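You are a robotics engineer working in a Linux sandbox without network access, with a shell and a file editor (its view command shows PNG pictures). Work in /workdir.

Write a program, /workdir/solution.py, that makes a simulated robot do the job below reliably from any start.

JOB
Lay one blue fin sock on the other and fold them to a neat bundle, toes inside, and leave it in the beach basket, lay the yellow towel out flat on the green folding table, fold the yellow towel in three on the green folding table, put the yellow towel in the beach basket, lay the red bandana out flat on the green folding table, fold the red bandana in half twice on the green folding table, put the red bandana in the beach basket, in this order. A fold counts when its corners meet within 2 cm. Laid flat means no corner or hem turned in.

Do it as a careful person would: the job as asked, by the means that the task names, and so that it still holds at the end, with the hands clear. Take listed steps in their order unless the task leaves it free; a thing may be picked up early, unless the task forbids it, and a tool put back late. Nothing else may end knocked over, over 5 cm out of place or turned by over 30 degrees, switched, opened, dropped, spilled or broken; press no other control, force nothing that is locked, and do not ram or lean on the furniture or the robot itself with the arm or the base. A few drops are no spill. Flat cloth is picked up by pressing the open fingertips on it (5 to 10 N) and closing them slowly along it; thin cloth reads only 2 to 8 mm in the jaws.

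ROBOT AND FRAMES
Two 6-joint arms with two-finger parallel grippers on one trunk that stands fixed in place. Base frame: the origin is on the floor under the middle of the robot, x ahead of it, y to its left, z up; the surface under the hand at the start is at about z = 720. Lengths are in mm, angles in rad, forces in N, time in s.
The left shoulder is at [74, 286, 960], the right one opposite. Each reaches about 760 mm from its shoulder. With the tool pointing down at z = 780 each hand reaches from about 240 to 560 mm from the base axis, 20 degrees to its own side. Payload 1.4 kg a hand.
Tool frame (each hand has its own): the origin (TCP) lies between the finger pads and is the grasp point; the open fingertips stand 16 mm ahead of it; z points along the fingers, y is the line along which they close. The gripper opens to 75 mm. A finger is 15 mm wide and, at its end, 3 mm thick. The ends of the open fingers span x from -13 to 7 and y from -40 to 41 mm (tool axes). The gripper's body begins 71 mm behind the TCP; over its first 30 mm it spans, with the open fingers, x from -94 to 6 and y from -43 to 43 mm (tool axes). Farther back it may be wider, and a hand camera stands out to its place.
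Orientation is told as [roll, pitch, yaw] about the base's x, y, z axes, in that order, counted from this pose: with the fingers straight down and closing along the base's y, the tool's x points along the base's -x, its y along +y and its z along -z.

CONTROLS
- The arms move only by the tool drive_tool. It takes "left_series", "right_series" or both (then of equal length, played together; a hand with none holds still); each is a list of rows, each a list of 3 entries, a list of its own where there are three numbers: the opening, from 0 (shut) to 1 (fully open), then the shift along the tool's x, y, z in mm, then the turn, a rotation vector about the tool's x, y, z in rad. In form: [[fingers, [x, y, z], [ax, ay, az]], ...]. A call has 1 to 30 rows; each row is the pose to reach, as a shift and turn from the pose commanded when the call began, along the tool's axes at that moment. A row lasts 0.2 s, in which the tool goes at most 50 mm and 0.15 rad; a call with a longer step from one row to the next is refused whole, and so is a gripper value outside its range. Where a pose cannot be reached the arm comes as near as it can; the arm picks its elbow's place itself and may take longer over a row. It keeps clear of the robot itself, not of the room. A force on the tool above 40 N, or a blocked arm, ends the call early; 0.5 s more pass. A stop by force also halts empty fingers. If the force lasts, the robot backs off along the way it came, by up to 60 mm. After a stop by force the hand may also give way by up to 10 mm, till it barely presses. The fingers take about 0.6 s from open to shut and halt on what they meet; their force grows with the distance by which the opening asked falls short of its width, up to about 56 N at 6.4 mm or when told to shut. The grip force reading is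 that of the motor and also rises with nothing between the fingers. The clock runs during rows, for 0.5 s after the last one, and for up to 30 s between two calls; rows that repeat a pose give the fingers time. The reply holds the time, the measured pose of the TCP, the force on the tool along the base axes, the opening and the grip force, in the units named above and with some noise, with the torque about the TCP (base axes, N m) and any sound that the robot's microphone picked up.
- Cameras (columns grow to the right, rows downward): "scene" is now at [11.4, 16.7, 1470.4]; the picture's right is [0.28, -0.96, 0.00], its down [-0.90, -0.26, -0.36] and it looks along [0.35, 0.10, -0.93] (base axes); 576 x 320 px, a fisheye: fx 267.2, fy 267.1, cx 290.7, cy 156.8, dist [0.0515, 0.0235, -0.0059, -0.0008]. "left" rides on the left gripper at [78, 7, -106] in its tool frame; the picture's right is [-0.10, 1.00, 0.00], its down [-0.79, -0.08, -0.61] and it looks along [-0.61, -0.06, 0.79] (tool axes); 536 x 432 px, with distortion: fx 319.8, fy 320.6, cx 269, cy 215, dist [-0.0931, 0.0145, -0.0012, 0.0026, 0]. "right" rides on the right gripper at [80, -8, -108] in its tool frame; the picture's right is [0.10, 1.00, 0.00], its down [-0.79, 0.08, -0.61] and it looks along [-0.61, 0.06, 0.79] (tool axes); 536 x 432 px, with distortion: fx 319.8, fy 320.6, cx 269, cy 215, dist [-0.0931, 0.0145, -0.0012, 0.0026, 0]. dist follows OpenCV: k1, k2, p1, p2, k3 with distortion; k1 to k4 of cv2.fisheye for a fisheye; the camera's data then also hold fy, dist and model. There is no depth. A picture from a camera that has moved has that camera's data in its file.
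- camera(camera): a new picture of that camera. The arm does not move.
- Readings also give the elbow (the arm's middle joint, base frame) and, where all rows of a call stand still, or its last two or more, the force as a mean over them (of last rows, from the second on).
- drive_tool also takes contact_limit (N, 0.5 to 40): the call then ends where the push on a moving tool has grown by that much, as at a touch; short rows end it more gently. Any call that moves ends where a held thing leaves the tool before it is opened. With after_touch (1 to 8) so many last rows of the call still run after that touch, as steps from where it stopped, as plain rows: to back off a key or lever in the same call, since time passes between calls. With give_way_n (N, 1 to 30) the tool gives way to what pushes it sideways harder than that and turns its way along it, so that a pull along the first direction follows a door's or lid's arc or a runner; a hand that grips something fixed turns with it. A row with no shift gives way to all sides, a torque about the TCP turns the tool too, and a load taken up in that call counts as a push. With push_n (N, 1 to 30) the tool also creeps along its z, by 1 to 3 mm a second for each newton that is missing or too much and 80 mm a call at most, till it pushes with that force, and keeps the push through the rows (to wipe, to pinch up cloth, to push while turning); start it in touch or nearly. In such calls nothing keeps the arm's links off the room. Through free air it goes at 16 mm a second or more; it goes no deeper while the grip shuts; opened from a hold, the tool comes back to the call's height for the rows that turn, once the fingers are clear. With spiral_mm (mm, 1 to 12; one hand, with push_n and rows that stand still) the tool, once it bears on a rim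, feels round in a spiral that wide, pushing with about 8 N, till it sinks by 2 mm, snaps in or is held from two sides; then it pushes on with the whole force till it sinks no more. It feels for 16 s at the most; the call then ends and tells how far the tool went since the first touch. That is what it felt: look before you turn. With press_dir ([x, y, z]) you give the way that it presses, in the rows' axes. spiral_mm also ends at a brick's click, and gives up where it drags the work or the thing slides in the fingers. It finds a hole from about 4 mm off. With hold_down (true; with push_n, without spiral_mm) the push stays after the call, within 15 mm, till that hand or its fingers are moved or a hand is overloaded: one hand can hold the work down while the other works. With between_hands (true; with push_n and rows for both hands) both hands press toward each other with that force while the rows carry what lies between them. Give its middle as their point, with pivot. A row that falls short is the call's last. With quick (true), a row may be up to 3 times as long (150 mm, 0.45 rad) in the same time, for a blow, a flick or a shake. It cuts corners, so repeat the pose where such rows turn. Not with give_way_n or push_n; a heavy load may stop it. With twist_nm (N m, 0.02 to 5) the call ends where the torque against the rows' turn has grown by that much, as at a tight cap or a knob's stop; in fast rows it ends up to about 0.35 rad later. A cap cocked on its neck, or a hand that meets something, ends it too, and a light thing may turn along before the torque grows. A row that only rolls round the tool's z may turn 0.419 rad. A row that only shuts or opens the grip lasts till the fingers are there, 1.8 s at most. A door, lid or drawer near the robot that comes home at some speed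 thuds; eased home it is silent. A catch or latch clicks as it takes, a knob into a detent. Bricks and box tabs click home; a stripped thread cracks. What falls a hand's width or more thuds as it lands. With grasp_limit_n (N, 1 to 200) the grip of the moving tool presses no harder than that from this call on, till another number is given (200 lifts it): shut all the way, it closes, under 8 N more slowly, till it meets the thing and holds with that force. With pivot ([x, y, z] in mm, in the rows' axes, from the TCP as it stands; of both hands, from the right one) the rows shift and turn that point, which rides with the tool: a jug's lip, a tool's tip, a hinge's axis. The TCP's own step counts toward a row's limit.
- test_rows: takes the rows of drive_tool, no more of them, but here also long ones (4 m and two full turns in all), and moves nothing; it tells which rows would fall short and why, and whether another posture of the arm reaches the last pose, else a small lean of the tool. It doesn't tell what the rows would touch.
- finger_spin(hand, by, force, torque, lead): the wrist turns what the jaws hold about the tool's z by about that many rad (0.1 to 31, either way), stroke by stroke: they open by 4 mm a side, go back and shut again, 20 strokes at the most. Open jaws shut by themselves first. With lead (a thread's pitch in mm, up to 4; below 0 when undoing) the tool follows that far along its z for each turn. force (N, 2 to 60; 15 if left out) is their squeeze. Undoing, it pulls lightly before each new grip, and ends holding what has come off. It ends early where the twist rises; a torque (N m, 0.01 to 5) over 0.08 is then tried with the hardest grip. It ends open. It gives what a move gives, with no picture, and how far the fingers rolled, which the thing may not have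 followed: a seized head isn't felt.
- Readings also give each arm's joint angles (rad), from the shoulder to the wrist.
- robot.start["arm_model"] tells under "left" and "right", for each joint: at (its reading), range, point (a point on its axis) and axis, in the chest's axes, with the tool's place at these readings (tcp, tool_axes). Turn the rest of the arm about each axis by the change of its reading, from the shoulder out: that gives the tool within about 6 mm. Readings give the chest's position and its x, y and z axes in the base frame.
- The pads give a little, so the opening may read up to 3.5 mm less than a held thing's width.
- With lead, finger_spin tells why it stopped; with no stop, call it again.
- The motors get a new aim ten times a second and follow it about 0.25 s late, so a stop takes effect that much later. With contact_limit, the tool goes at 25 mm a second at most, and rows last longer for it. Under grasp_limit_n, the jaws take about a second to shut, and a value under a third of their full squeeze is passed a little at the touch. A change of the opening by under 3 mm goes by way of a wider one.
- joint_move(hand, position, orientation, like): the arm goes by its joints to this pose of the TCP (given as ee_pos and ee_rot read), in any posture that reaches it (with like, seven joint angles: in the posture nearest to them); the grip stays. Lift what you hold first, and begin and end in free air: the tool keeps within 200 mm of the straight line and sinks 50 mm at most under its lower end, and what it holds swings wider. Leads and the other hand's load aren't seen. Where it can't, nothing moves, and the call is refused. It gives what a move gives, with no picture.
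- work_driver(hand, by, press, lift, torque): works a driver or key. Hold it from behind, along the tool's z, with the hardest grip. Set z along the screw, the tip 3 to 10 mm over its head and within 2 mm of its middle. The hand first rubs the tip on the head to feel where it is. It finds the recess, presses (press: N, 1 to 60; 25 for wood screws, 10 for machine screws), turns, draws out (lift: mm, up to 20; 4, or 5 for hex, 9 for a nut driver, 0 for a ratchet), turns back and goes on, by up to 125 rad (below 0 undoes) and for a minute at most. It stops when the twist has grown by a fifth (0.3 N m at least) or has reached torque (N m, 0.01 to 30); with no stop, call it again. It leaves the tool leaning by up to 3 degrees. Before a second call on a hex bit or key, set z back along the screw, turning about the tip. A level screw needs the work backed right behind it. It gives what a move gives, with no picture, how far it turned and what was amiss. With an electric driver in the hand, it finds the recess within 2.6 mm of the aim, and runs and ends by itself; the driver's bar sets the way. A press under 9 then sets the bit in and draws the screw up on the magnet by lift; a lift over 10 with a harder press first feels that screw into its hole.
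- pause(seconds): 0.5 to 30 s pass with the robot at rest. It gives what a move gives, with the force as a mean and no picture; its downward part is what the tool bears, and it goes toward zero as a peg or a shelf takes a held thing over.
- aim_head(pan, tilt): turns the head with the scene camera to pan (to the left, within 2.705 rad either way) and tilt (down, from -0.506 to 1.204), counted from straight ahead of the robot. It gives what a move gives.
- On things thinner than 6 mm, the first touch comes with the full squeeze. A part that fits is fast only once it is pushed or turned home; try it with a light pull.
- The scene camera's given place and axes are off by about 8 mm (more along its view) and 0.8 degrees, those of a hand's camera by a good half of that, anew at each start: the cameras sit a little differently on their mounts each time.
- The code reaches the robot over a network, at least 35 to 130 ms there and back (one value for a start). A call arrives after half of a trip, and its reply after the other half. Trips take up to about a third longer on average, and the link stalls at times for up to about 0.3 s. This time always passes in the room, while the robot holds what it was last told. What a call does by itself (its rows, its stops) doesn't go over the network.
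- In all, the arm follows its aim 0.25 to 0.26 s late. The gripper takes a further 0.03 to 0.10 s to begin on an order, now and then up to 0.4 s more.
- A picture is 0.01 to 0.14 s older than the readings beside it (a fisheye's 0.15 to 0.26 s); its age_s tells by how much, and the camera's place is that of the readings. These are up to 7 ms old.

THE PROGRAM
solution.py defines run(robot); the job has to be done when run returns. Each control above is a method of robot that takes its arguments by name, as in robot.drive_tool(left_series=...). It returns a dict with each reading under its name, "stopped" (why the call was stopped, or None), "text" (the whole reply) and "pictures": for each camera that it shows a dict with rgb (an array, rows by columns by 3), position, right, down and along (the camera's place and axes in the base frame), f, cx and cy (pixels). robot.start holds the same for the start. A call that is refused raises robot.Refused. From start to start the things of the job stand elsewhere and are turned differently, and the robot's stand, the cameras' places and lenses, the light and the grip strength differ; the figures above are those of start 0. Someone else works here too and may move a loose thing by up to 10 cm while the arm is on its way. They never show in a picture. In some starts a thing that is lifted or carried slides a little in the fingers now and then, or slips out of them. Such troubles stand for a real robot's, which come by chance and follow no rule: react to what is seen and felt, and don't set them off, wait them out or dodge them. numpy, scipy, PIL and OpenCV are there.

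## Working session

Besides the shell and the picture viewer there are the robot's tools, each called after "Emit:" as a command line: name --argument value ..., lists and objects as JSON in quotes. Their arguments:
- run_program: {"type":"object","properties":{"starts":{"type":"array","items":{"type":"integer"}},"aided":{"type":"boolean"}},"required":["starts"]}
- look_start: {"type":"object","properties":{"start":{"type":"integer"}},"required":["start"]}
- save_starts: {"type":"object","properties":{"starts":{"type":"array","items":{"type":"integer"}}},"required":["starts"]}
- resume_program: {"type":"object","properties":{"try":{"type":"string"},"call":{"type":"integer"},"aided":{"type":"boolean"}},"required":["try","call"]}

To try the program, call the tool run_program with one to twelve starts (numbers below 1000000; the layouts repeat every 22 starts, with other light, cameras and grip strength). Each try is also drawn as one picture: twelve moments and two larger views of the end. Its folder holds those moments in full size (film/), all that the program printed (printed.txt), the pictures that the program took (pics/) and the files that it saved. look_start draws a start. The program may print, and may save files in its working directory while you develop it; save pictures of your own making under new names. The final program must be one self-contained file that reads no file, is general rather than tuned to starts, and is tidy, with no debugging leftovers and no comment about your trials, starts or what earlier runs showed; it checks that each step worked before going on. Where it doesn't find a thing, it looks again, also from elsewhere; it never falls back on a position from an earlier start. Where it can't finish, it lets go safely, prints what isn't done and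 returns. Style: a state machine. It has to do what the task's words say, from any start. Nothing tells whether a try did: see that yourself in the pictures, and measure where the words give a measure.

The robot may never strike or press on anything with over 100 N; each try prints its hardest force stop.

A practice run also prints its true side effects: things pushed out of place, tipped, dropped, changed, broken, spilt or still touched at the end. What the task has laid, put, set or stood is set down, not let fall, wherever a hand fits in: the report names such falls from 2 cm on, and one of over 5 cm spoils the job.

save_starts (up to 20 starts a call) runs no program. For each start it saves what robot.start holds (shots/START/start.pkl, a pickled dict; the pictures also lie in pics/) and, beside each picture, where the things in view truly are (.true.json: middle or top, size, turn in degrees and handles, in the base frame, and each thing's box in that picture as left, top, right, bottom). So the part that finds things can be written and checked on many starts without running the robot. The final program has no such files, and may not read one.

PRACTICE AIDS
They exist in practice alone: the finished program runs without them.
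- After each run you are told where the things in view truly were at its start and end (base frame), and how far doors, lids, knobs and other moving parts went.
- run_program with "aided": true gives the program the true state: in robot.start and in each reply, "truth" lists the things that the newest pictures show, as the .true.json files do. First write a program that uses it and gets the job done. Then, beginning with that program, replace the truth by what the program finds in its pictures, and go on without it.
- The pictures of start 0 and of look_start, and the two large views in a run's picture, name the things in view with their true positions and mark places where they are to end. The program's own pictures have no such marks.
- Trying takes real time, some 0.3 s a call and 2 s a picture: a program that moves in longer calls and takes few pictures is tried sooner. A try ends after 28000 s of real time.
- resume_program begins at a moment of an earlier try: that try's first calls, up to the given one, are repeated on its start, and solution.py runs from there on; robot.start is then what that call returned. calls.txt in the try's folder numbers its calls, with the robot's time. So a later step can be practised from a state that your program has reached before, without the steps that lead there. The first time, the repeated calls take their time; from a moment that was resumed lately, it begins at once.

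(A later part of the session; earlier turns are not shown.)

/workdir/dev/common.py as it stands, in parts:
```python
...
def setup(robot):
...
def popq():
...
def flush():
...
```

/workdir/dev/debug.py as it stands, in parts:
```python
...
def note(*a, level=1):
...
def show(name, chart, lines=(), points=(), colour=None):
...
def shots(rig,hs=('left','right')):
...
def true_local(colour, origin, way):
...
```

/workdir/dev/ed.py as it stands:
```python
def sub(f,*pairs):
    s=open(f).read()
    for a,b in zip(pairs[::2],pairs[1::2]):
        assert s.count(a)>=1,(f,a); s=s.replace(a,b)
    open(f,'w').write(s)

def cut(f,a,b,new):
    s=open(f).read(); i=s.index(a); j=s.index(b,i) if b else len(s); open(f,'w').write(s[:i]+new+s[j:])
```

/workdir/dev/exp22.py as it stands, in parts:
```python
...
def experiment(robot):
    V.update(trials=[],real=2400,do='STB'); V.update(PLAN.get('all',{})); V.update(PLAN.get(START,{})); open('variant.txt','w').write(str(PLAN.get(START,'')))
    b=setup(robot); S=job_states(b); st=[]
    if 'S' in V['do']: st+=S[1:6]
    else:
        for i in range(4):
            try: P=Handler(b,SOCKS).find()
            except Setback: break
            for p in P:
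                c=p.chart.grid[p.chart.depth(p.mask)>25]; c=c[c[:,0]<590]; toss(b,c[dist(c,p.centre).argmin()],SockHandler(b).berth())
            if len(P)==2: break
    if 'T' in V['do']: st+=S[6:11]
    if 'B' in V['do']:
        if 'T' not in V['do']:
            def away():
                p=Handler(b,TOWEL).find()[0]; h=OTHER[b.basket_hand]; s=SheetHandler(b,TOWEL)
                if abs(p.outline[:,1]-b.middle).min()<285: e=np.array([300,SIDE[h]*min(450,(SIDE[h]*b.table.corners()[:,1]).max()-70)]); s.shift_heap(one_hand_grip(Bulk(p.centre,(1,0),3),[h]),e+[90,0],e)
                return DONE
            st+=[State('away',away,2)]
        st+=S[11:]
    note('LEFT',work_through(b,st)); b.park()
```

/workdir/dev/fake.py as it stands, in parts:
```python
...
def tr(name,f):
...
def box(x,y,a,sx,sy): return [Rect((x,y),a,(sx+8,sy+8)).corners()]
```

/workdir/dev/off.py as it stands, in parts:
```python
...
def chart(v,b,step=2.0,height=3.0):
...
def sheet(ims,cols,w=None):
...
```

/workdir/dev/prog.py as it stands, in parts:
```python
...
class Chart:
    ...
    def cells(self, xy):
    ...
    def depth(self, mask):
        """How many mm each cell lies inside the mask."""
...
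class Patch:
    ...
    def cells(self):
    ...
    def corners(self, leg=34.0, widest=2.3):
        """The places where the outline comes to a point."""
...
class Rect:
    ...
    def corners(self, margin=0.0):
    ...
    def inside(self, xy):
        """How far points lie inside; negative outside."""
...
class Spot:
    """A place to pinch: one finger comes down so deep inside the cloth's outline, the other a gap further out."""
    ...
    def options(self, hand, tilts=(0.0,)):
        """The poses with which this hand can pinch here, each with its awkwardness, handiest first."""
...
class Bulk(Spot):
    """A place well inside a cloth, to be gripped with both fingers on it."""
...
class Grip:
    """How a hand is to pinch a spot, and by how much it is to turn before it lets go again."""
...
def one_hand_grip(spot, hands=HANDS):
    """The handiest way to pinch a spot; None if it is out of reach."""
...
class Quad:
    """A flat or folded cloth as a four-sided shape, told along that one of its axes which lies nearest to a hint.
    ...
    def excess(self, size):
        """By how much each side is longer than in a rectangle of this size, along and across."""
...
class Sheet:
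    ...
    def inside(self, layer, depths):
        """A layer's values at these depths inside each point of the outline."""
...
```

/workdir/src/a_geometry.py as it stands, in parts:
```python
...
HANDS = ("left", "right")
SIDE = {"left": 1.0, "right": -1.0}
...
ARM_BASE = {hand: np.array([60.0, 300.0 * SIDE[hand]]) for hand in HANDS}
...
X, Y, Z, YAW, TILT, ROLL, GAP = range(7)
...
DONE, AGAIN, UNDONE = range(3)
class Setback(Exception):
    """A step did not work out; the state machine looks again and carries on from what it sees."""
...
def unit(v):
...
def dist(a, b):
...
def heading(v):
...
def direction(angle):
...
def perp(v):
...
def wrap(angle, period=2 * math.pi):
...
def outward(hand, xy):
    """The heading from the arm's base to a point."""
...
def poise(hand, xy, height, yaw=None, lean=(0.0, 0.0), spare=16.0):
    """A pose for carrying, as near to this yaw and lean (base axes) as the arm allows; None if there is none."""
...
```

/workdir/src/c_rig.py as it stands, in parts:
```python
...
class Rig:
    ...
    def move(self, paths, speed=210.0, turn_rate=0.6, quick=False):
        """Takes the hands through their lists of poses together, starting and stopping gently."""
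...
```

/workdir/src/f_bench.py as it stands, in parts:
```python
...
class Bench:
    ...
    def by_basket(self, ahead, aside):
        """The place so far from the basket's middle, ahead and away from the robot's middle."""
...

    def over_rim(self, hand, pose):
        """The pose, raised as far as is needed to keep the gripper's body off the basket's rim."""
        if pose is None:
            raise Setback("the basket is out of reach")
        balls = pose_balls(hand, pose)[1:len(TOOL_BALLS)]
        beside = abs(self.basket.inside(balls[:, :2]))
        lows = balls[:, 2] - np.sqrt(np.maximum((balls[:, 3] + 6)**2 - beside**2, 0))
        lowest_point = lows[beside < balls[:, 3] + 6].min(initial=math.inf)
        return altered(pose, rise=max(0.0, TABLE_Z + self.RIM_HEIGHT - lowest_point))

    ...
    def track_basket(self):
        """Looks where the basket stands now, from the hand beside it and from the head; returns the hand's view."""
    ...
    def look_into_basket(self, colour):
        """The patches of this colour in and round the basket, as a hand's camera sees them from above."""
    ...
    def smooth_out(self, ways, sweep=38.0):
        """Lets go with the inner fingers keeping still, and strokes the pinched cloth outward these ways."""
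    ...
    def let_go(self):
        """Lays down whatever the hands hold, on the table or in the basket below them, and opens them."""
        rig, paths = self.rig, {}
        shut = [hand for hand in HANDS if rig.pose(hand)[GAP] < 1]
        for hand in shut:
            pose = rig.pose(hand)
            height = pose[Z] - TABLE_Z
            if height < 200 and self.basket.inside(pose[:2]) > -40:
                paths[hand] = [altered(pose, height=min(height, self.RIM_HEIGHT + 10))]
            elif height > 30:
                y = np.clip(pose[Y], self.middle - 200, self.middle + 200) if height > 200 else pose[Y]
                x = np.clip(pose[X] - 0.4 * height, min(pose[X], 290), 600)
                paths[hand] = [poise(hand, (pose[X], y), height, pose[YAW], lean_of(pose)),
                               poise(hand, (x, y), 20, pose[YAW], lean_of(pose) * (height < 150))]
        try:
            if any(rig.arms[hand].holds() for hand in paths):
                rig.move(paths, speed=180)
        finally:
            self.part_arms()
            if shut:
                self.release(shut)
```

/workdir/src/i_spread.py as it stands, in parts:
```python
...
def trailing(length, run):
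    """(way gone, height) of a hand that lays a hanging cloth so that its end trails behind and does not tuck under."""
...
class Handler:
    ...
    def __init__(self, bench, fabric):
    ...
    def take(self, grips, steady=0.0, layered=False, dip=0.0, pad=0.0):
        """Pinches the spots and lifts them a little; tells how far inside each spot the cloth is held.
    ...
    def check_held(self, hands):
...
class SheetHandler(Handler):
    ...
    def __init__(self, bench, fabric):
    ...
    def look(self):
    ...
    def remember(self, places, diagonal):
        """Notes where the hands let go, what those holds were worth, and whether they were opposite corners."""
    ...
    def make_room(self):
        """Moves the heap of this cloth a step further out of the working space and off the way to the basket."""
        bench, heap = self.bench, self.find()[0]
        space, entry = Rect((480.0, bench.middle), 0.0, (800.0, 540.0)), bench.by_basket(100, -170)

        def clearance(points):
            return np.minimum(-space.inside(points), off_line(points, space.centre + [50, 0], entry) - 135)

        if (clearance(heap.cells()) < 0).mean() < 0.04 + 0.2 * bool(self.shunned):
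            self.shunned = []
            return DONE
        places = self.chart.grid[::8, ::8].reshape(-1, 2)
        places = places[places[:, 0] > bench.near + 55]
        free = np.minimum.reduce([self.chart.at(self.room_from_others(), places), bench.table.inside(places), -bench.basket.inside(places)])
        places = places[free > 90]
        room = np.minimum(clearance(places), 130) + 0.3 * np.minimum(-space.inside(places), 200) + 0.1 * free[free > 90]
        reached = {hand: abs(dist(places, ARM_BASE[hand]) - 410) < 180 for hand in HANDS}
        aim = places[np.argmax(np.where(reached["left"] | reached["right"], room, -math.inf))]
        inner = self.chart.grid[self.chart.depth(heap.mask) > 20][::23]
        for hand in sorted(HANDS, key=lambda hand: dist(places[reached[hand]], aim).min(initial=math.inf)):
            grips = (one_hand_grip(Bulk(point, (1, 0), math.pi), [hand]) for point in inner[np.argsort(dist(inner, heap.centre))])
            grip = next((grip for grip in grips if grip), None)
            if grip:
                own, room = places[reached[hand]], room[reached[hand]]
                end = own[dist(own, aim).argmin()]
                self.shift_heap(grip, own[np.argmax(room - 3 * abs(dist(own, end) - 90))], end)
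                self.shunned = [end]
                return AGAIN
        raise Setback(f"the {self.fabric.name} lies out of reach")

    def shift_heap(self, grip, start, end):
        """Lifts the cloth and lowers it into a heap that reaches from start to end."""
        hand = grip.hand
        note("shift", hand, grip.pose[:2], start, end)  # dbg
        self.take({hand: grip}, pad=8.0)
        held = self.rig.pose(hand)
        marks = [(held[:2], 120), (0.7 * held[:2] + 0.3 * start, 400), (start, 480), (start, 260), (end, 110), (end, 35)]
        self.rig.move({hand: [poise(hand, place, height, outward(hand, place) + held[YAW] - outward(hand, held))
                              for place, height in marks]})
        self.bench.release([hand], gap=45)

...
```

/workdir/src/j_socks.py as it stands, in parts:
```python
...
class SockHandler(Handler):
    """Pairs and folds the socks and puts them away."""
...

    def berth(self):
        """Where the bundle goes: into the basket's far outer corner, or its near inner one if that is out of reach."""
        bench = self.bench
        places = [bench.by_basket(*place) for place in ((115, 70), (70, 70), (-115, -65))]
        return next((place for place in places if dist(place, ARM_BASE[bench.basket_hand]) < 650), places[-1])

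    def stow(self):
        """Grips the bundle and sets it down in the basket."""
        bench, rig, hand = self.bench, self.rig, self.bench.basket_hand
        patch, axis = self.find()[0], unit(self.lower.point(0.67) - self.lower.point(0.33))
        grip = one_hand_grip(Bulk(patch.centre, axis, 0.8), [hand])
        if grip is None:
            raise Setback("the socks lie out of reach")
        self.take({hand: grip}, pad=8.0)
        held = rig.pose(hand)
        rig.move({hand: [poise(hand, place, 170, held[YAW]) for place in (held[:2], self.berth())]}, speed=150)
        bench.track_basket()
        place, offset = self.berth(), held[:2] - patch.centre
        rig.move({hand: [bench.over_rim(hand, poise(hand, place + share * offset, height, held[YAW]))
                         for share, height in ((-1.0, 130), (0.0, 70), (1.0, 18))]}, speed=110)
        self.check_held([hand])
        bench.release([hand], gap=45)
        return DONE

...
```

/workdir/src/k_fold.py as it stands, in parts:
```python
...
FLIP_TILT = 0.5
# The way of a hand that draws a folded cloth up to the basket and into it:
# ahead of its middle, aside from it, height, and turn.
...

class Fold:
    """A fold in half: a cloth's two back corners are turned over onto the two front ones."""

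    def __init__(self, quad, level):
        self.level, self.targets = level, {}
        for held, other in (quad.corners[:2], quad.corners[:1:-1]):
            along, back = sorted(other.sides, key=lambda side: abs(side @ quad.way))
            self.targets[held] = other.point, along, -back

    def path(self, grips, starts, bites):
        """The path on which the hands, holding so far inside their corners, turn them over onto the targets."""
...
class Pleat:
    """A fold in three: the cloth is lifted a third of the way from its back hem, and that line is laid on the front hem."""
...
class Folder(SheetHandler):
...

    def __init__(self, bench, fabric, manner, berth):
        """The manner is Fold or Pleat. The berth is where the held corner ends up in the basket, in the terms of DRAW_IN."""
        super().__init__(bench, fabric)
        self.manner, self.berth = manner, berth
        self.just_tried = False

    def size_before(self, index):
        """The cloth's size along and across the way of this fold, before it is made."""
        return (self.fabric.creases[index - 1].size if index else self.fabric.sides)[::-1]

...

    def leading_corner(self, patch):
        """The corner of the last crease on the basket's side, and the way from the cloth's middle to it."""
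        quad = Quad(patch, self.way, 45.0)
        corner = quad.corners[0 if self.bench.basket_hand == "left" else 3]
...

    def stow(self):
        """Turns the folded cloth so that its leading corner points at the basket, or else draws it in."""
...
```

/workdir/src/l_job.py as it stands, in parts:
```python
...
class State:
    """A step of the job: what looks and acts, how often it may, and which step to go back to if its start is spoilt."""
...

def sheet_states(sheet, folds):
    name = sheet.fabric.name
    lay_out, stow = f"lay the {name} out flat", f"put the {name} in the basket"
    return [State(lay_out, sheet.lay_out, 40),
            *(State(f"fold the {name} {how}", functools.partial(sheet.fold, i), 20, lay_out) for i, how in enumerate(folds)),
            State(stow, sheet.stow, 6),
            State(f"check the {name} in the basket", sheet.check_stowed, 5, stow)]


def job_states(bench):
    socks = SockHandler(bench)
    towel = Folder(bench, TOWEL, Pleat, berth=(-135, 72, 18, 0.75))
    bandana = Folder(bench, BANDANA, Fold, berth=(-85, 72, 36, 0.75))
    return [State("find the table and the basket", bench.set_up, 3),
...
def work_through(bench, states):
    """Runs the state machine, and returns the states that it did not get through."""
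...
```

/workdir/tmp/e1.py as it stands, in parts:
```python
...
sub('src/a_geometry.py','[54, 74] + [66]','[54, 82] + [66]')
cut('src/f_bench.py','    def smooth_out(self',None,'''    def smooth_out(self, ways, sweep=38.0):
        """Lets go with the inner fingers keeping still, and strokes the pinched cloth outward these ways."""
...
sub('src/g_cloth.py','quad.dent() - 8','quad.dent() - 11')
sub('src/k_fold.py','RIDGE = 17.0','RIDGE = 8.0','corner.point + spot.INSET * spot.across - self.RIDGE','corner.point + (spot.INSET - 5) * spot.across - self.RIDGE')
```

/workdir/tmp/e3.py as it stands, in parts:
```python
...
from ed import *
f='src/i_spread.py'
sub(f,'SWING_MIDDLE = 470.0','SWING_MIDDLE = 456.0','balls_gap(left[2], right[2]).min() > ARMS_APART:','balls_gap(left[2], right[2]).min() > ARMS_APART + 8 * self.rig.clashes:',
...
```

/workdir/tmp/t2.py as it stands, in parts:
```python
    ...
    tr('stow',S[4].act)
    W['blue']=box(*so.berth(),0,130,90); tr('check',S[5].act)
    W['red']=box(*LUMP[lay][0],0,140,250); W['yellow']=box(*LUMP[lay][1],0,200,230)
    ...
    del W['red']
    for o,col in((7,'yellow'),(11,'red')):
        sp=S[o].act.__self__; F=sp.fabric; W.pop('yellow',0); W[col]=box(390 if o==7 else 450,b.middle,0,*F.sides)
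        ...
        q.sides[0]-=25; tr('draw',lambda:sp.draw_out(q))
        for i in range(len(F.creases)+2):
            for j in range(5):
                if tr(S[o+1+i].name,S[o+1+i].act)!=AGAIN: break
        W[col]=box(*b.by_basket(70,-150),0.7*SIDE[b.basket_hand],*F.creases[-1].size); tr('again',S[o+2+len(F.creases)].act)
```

View /workdir/tmp/a.png

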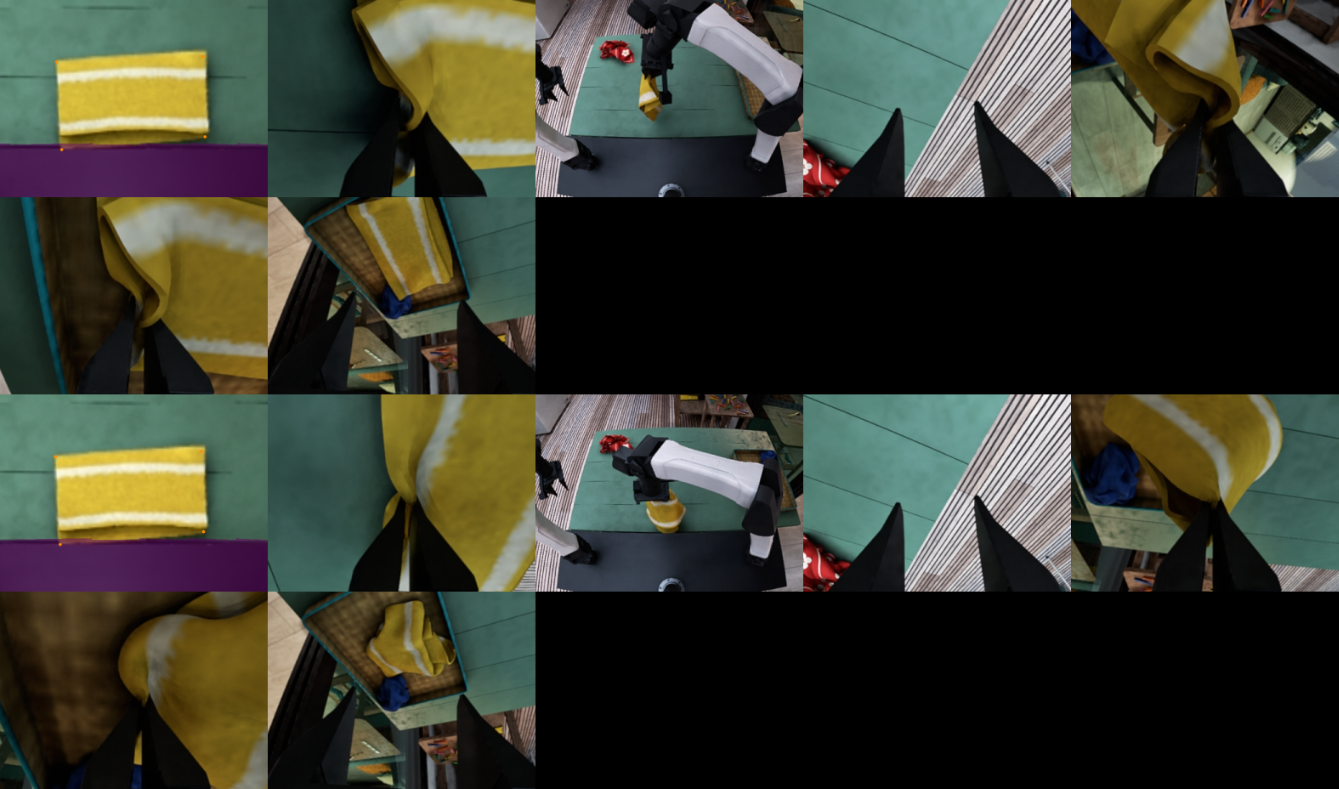

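```bash
cd /workdir && cat > tmp/e4.py <<'E'
import sys; sys.path.insert(0,'dev')
from ed import *
f='src/k_fold.py'
cut(f,'# The way of a hand that draws a folded','\n\nclass Fold:','')
cut(f,'    def __init__(self, bench, fabric, manner, berth)','    def size_before','''    def __init__(self, bench, fabric, manner, bed):
        """The manner is Fold or Pleat. The bed is the height of what the cloth comes to lie on in the basket."""
        super().__init__(bench, fabric)
        self.manner, self.bed = manner, bed
        self.just_tried, self.carried_off, self.set_down = False, False, False

''')
cut(f,'    def leading_corner(',None,'''    def berth(self, length, width):
        """Where the loose end of the folded cloth is to touch down in the basket, and where the hand is to let go."""
        ahead, aside = np.sign(self.bench.nook())
        middle = min(-50 * ahead, 125 - length / 2) if length < 250 else -25
        return [self.bench.by_basket(middle + end, aside * (width / 2 - 125)) for end in (length / 2 + 20, 33 - length / 2)]

    def lay_in(self, quad):
        """Pinches the folded cloth in the middle of one end, hangs it over the basket and lays it in trailing."""
        bench, rig, hand = self.bench, self.rig, self.bench.basket_hand
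        width, length = self.fabric.creases[-1].size
        grips = []
        if V.get("across"): quad = Quad(quad.patch, -SIDE[hand] * perp(quad.way))  # dbg
        for first, second in quad.points.reshape(2, 2, 2):
            if V.get("across") and (first + second)[0] / 2 < quad.patch.centre[0]: continue  # dbg
            spot = Spot((first + second) / 2, perp(second - first), 42.0, 0.1, gap=56.0)
            turn = wrap(bench.basket.angle - heading(spot.inward))
            if V.get("across"): turn = -math.pi  # dbg
            grips += [Grip(hand, spot, pose, cost + SIDE[hand] * spot.inward[1]
                           + 5 * max(0.0, abs(pose[YAW] + turn - outward(hand, bench.basket.centre)) - 1.5), turn)
                      for cost, pose in spot.options(hand)]
        if not grips:
            raise Setback(f"the {self.fabric.name} lies out of reach")
        grip = min(grips, key=lambda grip: grip.cost)
        self.take({hand: grip}, 0.5, dip=0.04)
        shots(rig, [hand])  # dbg
        held, drop = rig.pose(hand), length - 20
        self.carried_off = True
        lift = [poise(hand, held[:2] + share * drop * grip.spot.inward, height, held[YAW])
                for share, height in ((0.1, 0.4 * drop), (0.35, 0.8 * drop), (0.6, drop + 10), (0.6, drop + 90))]
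        rig.move({hand: lift + [poise(hand, self.berth(length, width)[0], drop + 90, held[YAW] + grip.turn)]}, speed=150)
        self.check_held([hand])
        bench.track_basket()
        shots(rig, [hand])  # dbg
        start, end = self.berth(length, width)
        path = [bench.over_rim(hand, poise(hand, start + along * unit(end - start), height + self.bed + 8, held[YAW] + grip.turn))
                for along, height in trailing(drop, dist(start, end))]
        note("stow", grip.spot.inward, rig.arms[hand].width, held[YAW] + grip.turn, [p[:6].round(1) for p in (path[0], path[-1])])  # dbg
        rig.move({hand: path}, speed=130)
        self.check_held([hand])
        shots(rig, [hand])  # dbg
        bench.smooth_out({hand: unit(end - start)}, sweep=5)
        self.set_down = True

    def fetch_back(self, patch):
        """Takes the cloth out of the basket and lays it on the table."""
        bench = self.bench
        inner = patch.chart.grid[patch.chart.depth(patch.mask) > 25]
        grip = one_hand_grip(Bulk(inner[np.argmax(bench.basket.inside(inner))], (1, 0), math.pi, gap=50.0), [bench.basket_hand])
        if grip is None:
            raise Setback(f"the {self.fabric.name} lies out of reach")
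        self.shift_heap(grip, np.array([520.0, bench.middle]), np.array([380.0, bench.middle]), self.bed + 8)

    def stow(self):
        """Lays the folded cloth in the basket, or finds it lying there; takes it out again if it fell in or came undone."""
        bench, size = self.bench, self.fabric.creases[-1].size
        patches = bench.look_into_basket(self.fabric.colour) if self.carried_off else []
        share = (bench.basket.inside(patches[0].cells()) > -15).mean() if patches else 0.0
        if patches: show("in" + self.fabric.name, patches[0].chart, [bench.basket.corners(), patches[0].outline], [], self.fabric.colour); note("IN", share, patches[0].area / math.prod(size), Quad(patches[0], direction(0)).sides.round(), true_local(self.fabric.colour, bench.basket.centre, bench.basket.axes[0]))  # dbg
        if self.set_down and share > 0.85 and 0.68 < patches[0].area / math.prod(size) < 1.5:
            return DONE
        if share > 0.5:
            self.fetch_back(patches[0])
        self.carried_off = self.set_down = False
        quad = Quad(self.look().patch, self.way)
        if abs(quad.excess(size)).max() > 35:
            self.remember([], diagonal=False)
            return UNDONE
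        self.lay_in(quad)
        return AGAIN
''')
sub('src/i_spread.py','def shift_heap(self, grip, start, end):','def shift_heap(self, grip, start, end, pad=8.0):','''        self.take({hand: grip}, pad=8.0)
        held = self.rig.pose(hand)
        marks''','''        self.take({hand: grip}, pad=pad)
        held = self.rig.pose(hand)
        marks''')
cut('src/j_socks.py','    def berth(','    def stow(','')
sub('src/j_socks.py','self.berth()','bench.by_basket(*bench.nook())')
sub('src/f_bench.py','''    def over_rim(''','''    def nook(self):
        """Where the socks go, ahead and aside: into the basket's far outer corner, or its near inner one if that is out of reach."""
        places = (120, 72), (70, 72), (-118, -68)
        return next((place for place in places if dist(self.by_basket(*place), ARM_BASE[self.basket_hand]) < 655), places[-1])

    def over_rim(''')
f='src/l_job.py'
cut(f,'def sheet_states','def job_states','''def sheet_states(sheet, folds):
    name = sheet.fabric.name
    lay_out = f"lay the {name} out flat"
    return [State(lay_out, sheet.lay_out, 40),
            *(State(f"fold the {name} {how}", functools.partial(sheet.fold, i), 20, lay_out) for i, how in enumerate(folds)),
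            State(f"put the {name} in the basket", sheet.stow, 10, lay_out)]


''')
sub(f,'berth=(-135, 72, 18, 0.75)','bed=4.0','berth=(-85, 72, 36, 0.75)','bed=24.0')
sub('dev/exp22.py','SockHandler(b).berth()','b.by_basket(*b.nook())','S[6:11]','S[6:10]','S[11:]','S[10:]')
sub('tmp/t2.py','so.berth()','b.by_basket(*b.nook())',"(11,'red')","(10,'red')",'draw_in','lay_in','range(len(F.creases)+2)','range(len(F.creases)+1)',"tr('again',S[o+2+len(F.creases)].act)","sp.set_down=False; W[col]=box(*b.basket.centre,0,150,150); tr('again',S[o+1+len(F.creases)].act)")
E
python3 tmp/e4.py; python3 dev/build.py; for l in "1 13 0" "4 5 7"; do python3 tmp/t2.py $l 2>&1 | grep -i "put the\|layout\|again [^0-9]\|^ *again\|error\|setb" | tr '\n' '|' | sed 's/  */ /g; s/in the basket//g' & done; wait
cat > dev/exp28.py <<'E'
def experiment(robot):
    V.update(popq()); b=setup(robot); S=job_states(b); sp=S[10].act.__self__; sp.way=direction(V.get('way',0))
    work_through(b,S[V['k']:]); shots(b.rig,[b.basket_hand]); flush()
E
printf "k=12\n" > dev/queue.txt; python3 dev/build.py dev/exp28.py
```

```text
layout 1 68.0| put the towel  1 1s| put the towel  0 1s| again SETBACK the towel is not in view @['stow', 'look', 'find'] 2s| put the bandana  1 1s| put the bandana  0 1s| again SETBACK the bandana is not in view @['stow', 'look', 'find'] 3s|layout 13 -25.0| put the towel  1 1s| put the towel  0 0s| again SETBACK the towel is not in view @['stow', 'look', 'find'] 2s| put the bandana  1 1s| put the bandana  0 0s| again SETBACK the bandana is not in view @['stow', 'look', 'find'] 2s|layout 0 -18.0| put the towel  1 1s| put the towel  0 1s| again SETBACK the towel is not in view @['stow', 'look', 'find'] 1s| put the bandana  1 1s| put the bandana  0 0s| again SETBACK the bandana is not in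 view @['stow', 'look', 'find'] 2s|layout 4 4.463440988491698| room SETBACK the left arm cannot reach [ 258. -244. 817.] @['make_room', 'shift_heap', 'move', 'leaned_into_reach'] 0s| put the towel  1 2s| put the towel  0 1s| again SETBACK the towel is not in view @['stow', 'look', 'find'] 2s| put the bandana  1 1s| put the bandana  0 0s| again SETBACK the bandana is not in view @['stow', 'look', 'find'] 2s|layout 5 0.0| put the towel  1 2s| put the towel  0 1s| again SETBACK the towel is not in view @['stow', 'look', 'find'] 2s| put the bandana  1 1s| put the bandana  0 0s| again SETBACK the bandana is not in view @['stow', 'look', 'find'] 2s|layout 7 0.0| put the towel  1 1s| put the towel  0 1s| again SETBACK the towel is not in view @['stow', 'look', 'find'] 1s| put the bandana  1 1s| put the bandana  0 0s| again SETBACK the bandana is not in view @['stow', 'look', 'find'] 1s|
```

```bash
cd /workdir && cat > tmp/e5.py <<'E'
import sys; sys.path.insert(0,'dev')
from ed import *
sub('src/i_spread.py','''        room = np.minimum(clearance(places), 130) + 0.3 * np.minimum(-space.inside(places), 200) + 0.1 * free[free > 90]
        reached = {hand: abs(dist(places, ARM_BASE[hand]) - 410) < 180 for hand in HANDS}
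''','''        room = (np.minimum(clearance(places), 130) + 0.3 * np.minimum(-space.inside(places), 170)
                + 0.2 * free[free > 90] - 0.05 * dist(places, heap.centre))
        reached = {hand: (abs(dist(places, ARM_BASE[hand]) - 410) < 180) & (places @ [1, SIDE[hand] / 4] > 275) for hand in HANDS}
''')
E
python3 tmp/e5.py; python3 dev/build.py; sed 's/^    del W.\(.\)red.\]/    continue/' tmp/t2.py > tmp/t8.py; python3 tmp/t8.py 0 1 3 4 5 7 9 13 16 20 2>&1 | grep "layout\|room\|->" | tr '\n' '|' | sed 's/  */ /g; s/layout/\nL/g'; python3 dev/build.py dev/exp28.py
```

```text
L 0 -18.0| room 0 0s|
L 1 68.0| room 1 0s| -> [610. 496.]| room 0 0s|
L 3 -25.0| room 1 0s| -> [ 258. -464.]| room 0 0s|
L 4 4.463440988491698| room 1 0s| -> [610. 444.]| room 0 0s|
L 5 0.0| room 1 0s| -> [ 256. -430.]| room 0 0s|
L 7 0.0| room 1 0s| -> [628. 394.]| room 0 0s|
L 9 -25.0| room 1 0s| -> [ 258. -464.]| room 0 0s|
L 13 -25.0| room 1 0s| -> [ 274. -464.]| room 0 0s|
L 16 -9.712678891155917| room 1 0s| -> [ 320. -438.]| room 0 0s|
L 20 0.0| room 1 0s| -> [578. 344.]| room 0 0s|
```

Emit:
resume_program --try "063_start14" --call 106 --aided true

```text
start 14: the program ran to its end; ended at 258 s after 59 calls; force stops 0; side effects: none; picture: runs/067_start14/film.png
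truly, at the start (base frame, mm): beach basket top [390.0, -473.0, 724.0], turned 90.0 degrees; blue fin sock middle [380.0, 26.0, 723.0], its own corners (two of the hem, then the upper outer ends) [[229.0, 134.0, 726.0], [343.0, -49.0, 722.0], [566.0, -33.0, 723.0], [556.0, 42.0, 726.0]], the middle of its top edge [359.0, 47.0, 722.0], 100% lying open; blue fin sock middle [375.0, -150.0, 723.0], its own corners (two of the hem, then the upper outer ends) [[254.0, -9.0, 726.0], [320.0, -215.0, 722.0], [541.0, -253.0, 723.0], [549.0, -178.0, 726.0]], the middle of its top edge [359.0, -125.0, 722.0], 100% lying open; yellow towel middle [283.0, 346.0, 742.0], its own corners [[235.0, 385.0, 723.0], [328.0, 464.0, 724.0], [380.0, 411.0, 734.0], [218.0, 207.0, 727.0]], 26% lying open; green folding table top [500.0, -40.0, 720.0], turned -90.0 degrees; red bandana middle [571.0, 309.0, 749.0], its own corners [[593.0, 307.0, 721.0], [491.0, 185.0, 722.0], [617.0, 322.0, 721.0], [634.0, 451.0, 721.0]], 15% lying open
truly, at the end (base frame, mm): beach basket top [390.0, -473.0, 724.0], turned 90.0 degrees; blue fin sock middle [524.0, -555.0, 737.0], its own corners (two of the hem, then the upper outer ends) [[564.0, -560.0, 728.0], [467.0, -520.0, 725.0], [542.0, -611.0, 726.0], [555.0, -611.0, 749.0]], the middle of its top edge [507.0, -559.0, 756.0], 41% lying open; blue fin sock middle [528.0, -557.0, 763.0], its own corners (two of the hem, then the upper outer ends) [[559.0, -577.0, 739.0], [457.0, -549.0, 762.0], [558.0, -584.0, 737.0], [516.0, -584.0, 750.0]], the middle of its top edge [530.0, -541.0, 772.0], 31% lying open; yellow towel middle [308.0, 446.0, 746.0], its own corners [[271.0, 492.0, 723.0], [379.0, 524.0, 723.0], [329.0, 532.0, 735.0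], [318.0, 327.0, 723.0]], 21% lying open; green folding table top [500.0, -40.0, 720.0], turned -90.0 degrees; red bandana middle [352.0, -472.0, 734.0], its own corners [[445.0, -419.0, 725.0], [436.0, -401.0, 725.0], [455.0, -376.0, 736.0], [445.0, -380.0, 725.0]], 24% lying open; beach basket middle [390.0, -473.0, 740.0], turned 90.0 degrees
```

```bash
cd /workdir; W=220 dev/ev 067 14 "QUAD|behind|stow|IN |Trace|SETB|PINCH|TEXT|STOP|STATE"; cp runs/067_start14/row*.png tmp/a.png
```

```text
[6] QUAD 1 [559 12] 1.57 [418 201 420 210] [4 -0 4 1] 1.52 T [[-7 0 8] [-4 1 1] [-417 4 1] [-405 7 17]] top 17
[14] QUAD 1 [432 4] -3.13 [418 200 413 206] [10 2 3 2] 2.50 T [[-8 0 7] [-4 0 1] [-417 5 1] [-405 9 17]] top 17
[21] PINCH 3 0.05 [[622 95] -0.17 0.5 2.7 2.7 #2:6 [624 -93] 0.35 0.5 2.1 2.5 #3:124]
[22] behind left 0 0 [6 17]
[23] behind right 0 0 [124 129]
[34] QUAD 1 [324 6] 3.13 [218 210 214 206] [-3 7 12 -0] 0 T [[-20 10 4] [-16 11 1] [-11 20 11] [-8 5 1]] top 24
[34] STATE fold the in half again DONE
[42] PINCH 0 0.04 [[322 -83] 0.0 0.0 3.2 3.1 #2:179]
[49] stow [-0 1] 3.10 -1.55 [[475.7 -454.9 962  -1.6 0.1 0.1] [278.7 -458.3 758  -1.6 0  0 ]]
[58] IN 1 0.88 [199 206 184 185] T [[45 56 5] [36 75 5] [56 99 16] [46 95 5]] top 55
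[58] STATE put the in the basket DONE
```

View /workdir/tmp/a.png

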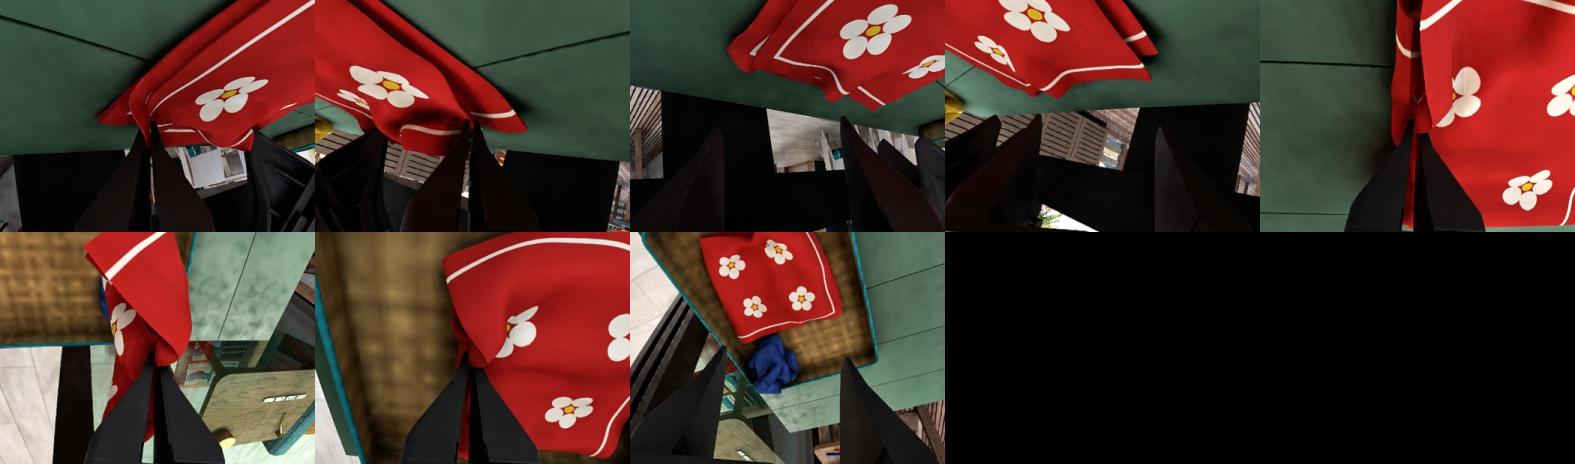

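```bash
cd /workdir && grep -n "" runs/067_start14/calls.txt | sed -n '1,2p;33,36p;139,142p' | cut -c1-100; python3 - <<'E'
import sys; sys.path.insert(0,'dev')
from ed import *
sub('src/k_fold.py','''            spot = Spot((first + second) / 2, perp''','''            if V.get("hems") and (first + second)[1] / 2 < quad.patch.centre[1]: continue  # dbg
            spot = Spot((first + second) / 2, perp''')
E
printf "k=13,way=3.14,across=1\nk=13,way=3.14,hems=1\n" > dev/queue.txt; python3 dev/build.py dev/exp28.py
```

```text
1:1 1.8 s drive_tool
2:2 2.5 s joint_move
33:33 56.9 s drive_tool
34:34 58.2 s drive_tool
35:35 63.8 s drive_tool
36:36 70.9 s drive_tool
139:139 228.4 s pause
140:140 228.4 s camera
141:141 229.6 s pause
142:142 229.6 s camera
```

Emit:
resume_program --try "067_start14" --call 140 --aided true

```text
start 14: the program ran to its end; ended at 264 s after 30 calls; force stops 0; side effects: none; picture: runs/068_start14/film.png
truly, at the start (base frame, mm): beach basket top [390.0, -473.0, 724.0], turned 90.0 degrees; blue fin sock middle [380.0, 26.0, 723.0], its own corners (two of the hem, then the upper outer ends) [[229.0, 134.0, 726.0], [343.0, -49.0, 722.0], [566.0, -33.0, 723.0], [556.0, 42.0, 726.0]], the middle of its top edge [359.0, 47.0, 722.0], 100% lying open; blue fin sock middle [375.0, -150.0, 723.0], its own corners (two of the hem, then the upper outer ends) [[254.0, -9.0, 726.0], [320.0, -215.0, 722.0], [541.0, -253.0, 723.0], [549.0, -178.0, 726.0]], the middle of its top edge [359.0, -125.0, 722.0], 100% lying open; yellow towel middle [283.0, 346.0, 742.0], its own corners [[235.0, 385.0, 723.0], [328.0, 464.0, 724.0], [380.0, 411.0, 734.0], [218.0, 207.0, 727.0]], 26% lying open; green folding table top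 [500.0, -40.0, 720.0], turned -90.0 degrees; red bandana middle [571.0, 309.0, 749.0], its own corners [[593.0, 307.0, 721.0], [491.0, 185.0, 722.0], [617.0, 322.0, 721.0], [634.0, 451.0, 721.0]], 15% lying open
truly, at the end (base frame, mm): beach basket top [390.0, -473.0, 724.0], turned 90.0 degrees; blue fin sock middle [524.0, -555.0, 738.0], its own corners (two of the hem, then the upper outer ends) [[564.0, -561.0, 728.0], [467.0, -519.0, 725.0], [542.0, -611.0, 726.0], [555.0, -611.0, 749.0]], the middle of its top edge [508.0, -558.0, 758.0], 41% lying open; blue fin sock middle [530.0, -558.0, 766.0], its own corners (two of the hem, then the upper outer ends) [[559.0, -577.0, 739.0], [460.0, -552.0, 772.0], [558.0, -584.0, 736.0], [517.0, -585.0, 750.0]], the middle of its top edge [532.0, -544.0, 774.0], 30% lying open; yellow towel middle [308.0, 446.0, 746.0], its own corners [[271.0, 492.0, 723.0], [379.0, 524.0, 723.0], [329.0, 532.0, 735.0], [318.0, 327.0, 723.0]], 21% lying open; green folding table top [500.0, -40.0, 720.0], turned -90.0 degrees; red bandana middle [383.0, -416.0, 745.0], its own corners [[339.0, -281.0, 721.0], [410.0, -512.0, 725.0], [425.0, -534.0, 725.0], [445.0, -283.0, 728.0]], 26% lying open; beach basket middle [390.0, -473.0, 740.0], turned 90.0 degrees
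```

Emit:
resume_program --try "067_start14" --call 140 --aided true

```text
start 14: the program ran to its end; ended at 286 s after 42 calls; force stops 0; side effects: none; picture: runs/069_start14/film.png
truly, at the start (base frame, mm): beach basket top [390.0, -473.0, 724.0], turned 90.0 degrees; blue fin sock middle [380.0, 26.0, 723.0], its own corners (two of the hem, then the upper outer ends) [[229.0, 134.0, 726.0], [343.0, -49.0, 722.0], [566.0, -33.0, 723.0], [556.0, 42.0, 726.0]], the middle of its top edge [359.0, 47.0, 722.0], 100% lying open; blue fin sock middle [375.0, -150.0, 723.0], its own corners (two of the hem, then the upper outer ends) [[254.0, -9.0, 726.0], [320.0, -215.0, 722.0], [541.0, -253.0, 723.0], [549.0, -178.0, 726.0]], the middle of its top edge [359.0, -125.0, 722.0], 100% lying open; yellow towel middle [283.0, 346.0, 742.0], its own corners [[235.0, 385.0, 723.0], [328.0, 464.0, 724.0], [380.0, 411.0, 734.0], [218.0, 207.0, 727.0]], 26% lying open; green folding table top [500.0, -40.0, 720.0], turned -90.0 degrees; red bandana middle [571.0, 309.0, 749.0], its own corners [[593.0, 307.0, 721.0], [491.0, 185.0, 722.0], [617.0, 322.0, 721.0], [634.0, 451.0, 721.0]], 15% lying open
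truly, at the end (base frame, mm): beach basket top [390.0, -473.0, 724.0], turned 90.0 degrees; blue fin sock middle [524.0, -555.0, 738.0], its own corners (two of the hem, then the upper outer ends) [[564.0, -561.0, 728.0], [467.0, -519.0, 725.0], [542.0, -611.0, 726.0], [555.0, -611.0, 749.0]], the middle of its top edge [508.0, -558.0, 758.0], 41% lying open; blue fin sock middle [530.0, -558.0, 766.0], its own corners (two of the hem, then the upper outer ends) [[559.0, -577.0, 739.0], [460.0, -552.0, 772.0], [558.0, -584.0, 736.0], [517.0, -585.0, 750.0]], the middle of its top edge [532.0, -544.0, 774.0], 30% lying open; yellow towel middle [308.0, 446.0, 746.0], its own corners [[271.0, 492.0, 723.0], [379.0, 524.0, 723.0], [329.0, 532.0, 735.0], [318.0, 327.0, 723.0]], 21% lying open; green folding table top [500.0, -40.0, 720.0], turned -90.0 degrees; red bandana middle [454.0, 4.0, 741.0], its own corners [[464.0, -65.0, 727.0], [553.0, 42.0, 757.0], [416.0, -45.0, 753.0], [544.0, 34.0, 766.0]], 17% lying open; beach basket middle [390.0, -473.0, 740.0], turned 90.0 degrees
```

```bash
cd /workdir; for r in 068 069; do W=200 dev/ev $r 14 "stow|IN |Trace|SETB|PINCH|TEXT|STOP"; done; python3 -c "
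import cv2,glob,numpy as np
cv2.imwrite('tmp/a.png',cv2.resize(np.vstack([cv2.imread(glob.glob('runs/%s_start14/row*.png'%r)[0]) for r in('068','069')]),None,fx=.85,fy=.85))"
```

```text
[12] PINCH 0 0.04 [[412 5] 0.0 0.0 9.9 9.4 #0:184]
[20] stow [-1 0.02] 8.50 -1.59 [[475.7 -454.9 962  -1.6 0.1 0.2] [278.7 -458.3 758  -1.6 0  0 ]]
[29] IN 0.92 0.98 [169 257 167 274] T [[-59 196 1] [8 -36 5] [23 -58 5] [47 192 8]] top 66
[12] PINCH 0 0.04 [[323 99] 0.0 0.0 9.6 8.4 #0:84]
[19] stow [-0.02 -1 ] 8.20 1.59 [[475.7 -454.9 962  1.5 -0  -0.1] [278.7 -458.3 758  1.2 0  0 ]]
[28] IN 0.73 0.96 [216 275 210 269] T [[-66 205 5] [-44 159 50] [-92 -4 5] [-43 247 1]] top 81
[34] PINCH 0 0.04 [[353 -464] -0.0 0.0 2.8 2.2 #2:46]
[42] Traceback most recent call last: | File "solution.py" line 2611 in run | try: experimentrobot | | File "solution.py" line 2647 in experiment | work_throughbS[V[k]:]; shotsb.rig[b.basket_handTraceback (most recent call last):
  File "<string>", line 3, in <module>
    cv2.imwrite('tmp/a.png',cv2.resize(np.vstack([cv2.imread(glob.glob('runs/%s_start14/row*.png'%r)[0]) for r in('068','069')]),None,fx=.85,fy=.85))
                                                             ~~~~~~~~~~~~~~~~~~~~~~~~~~~~~~~~~~~~~~~^^^
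IndexError: list index out of range
```

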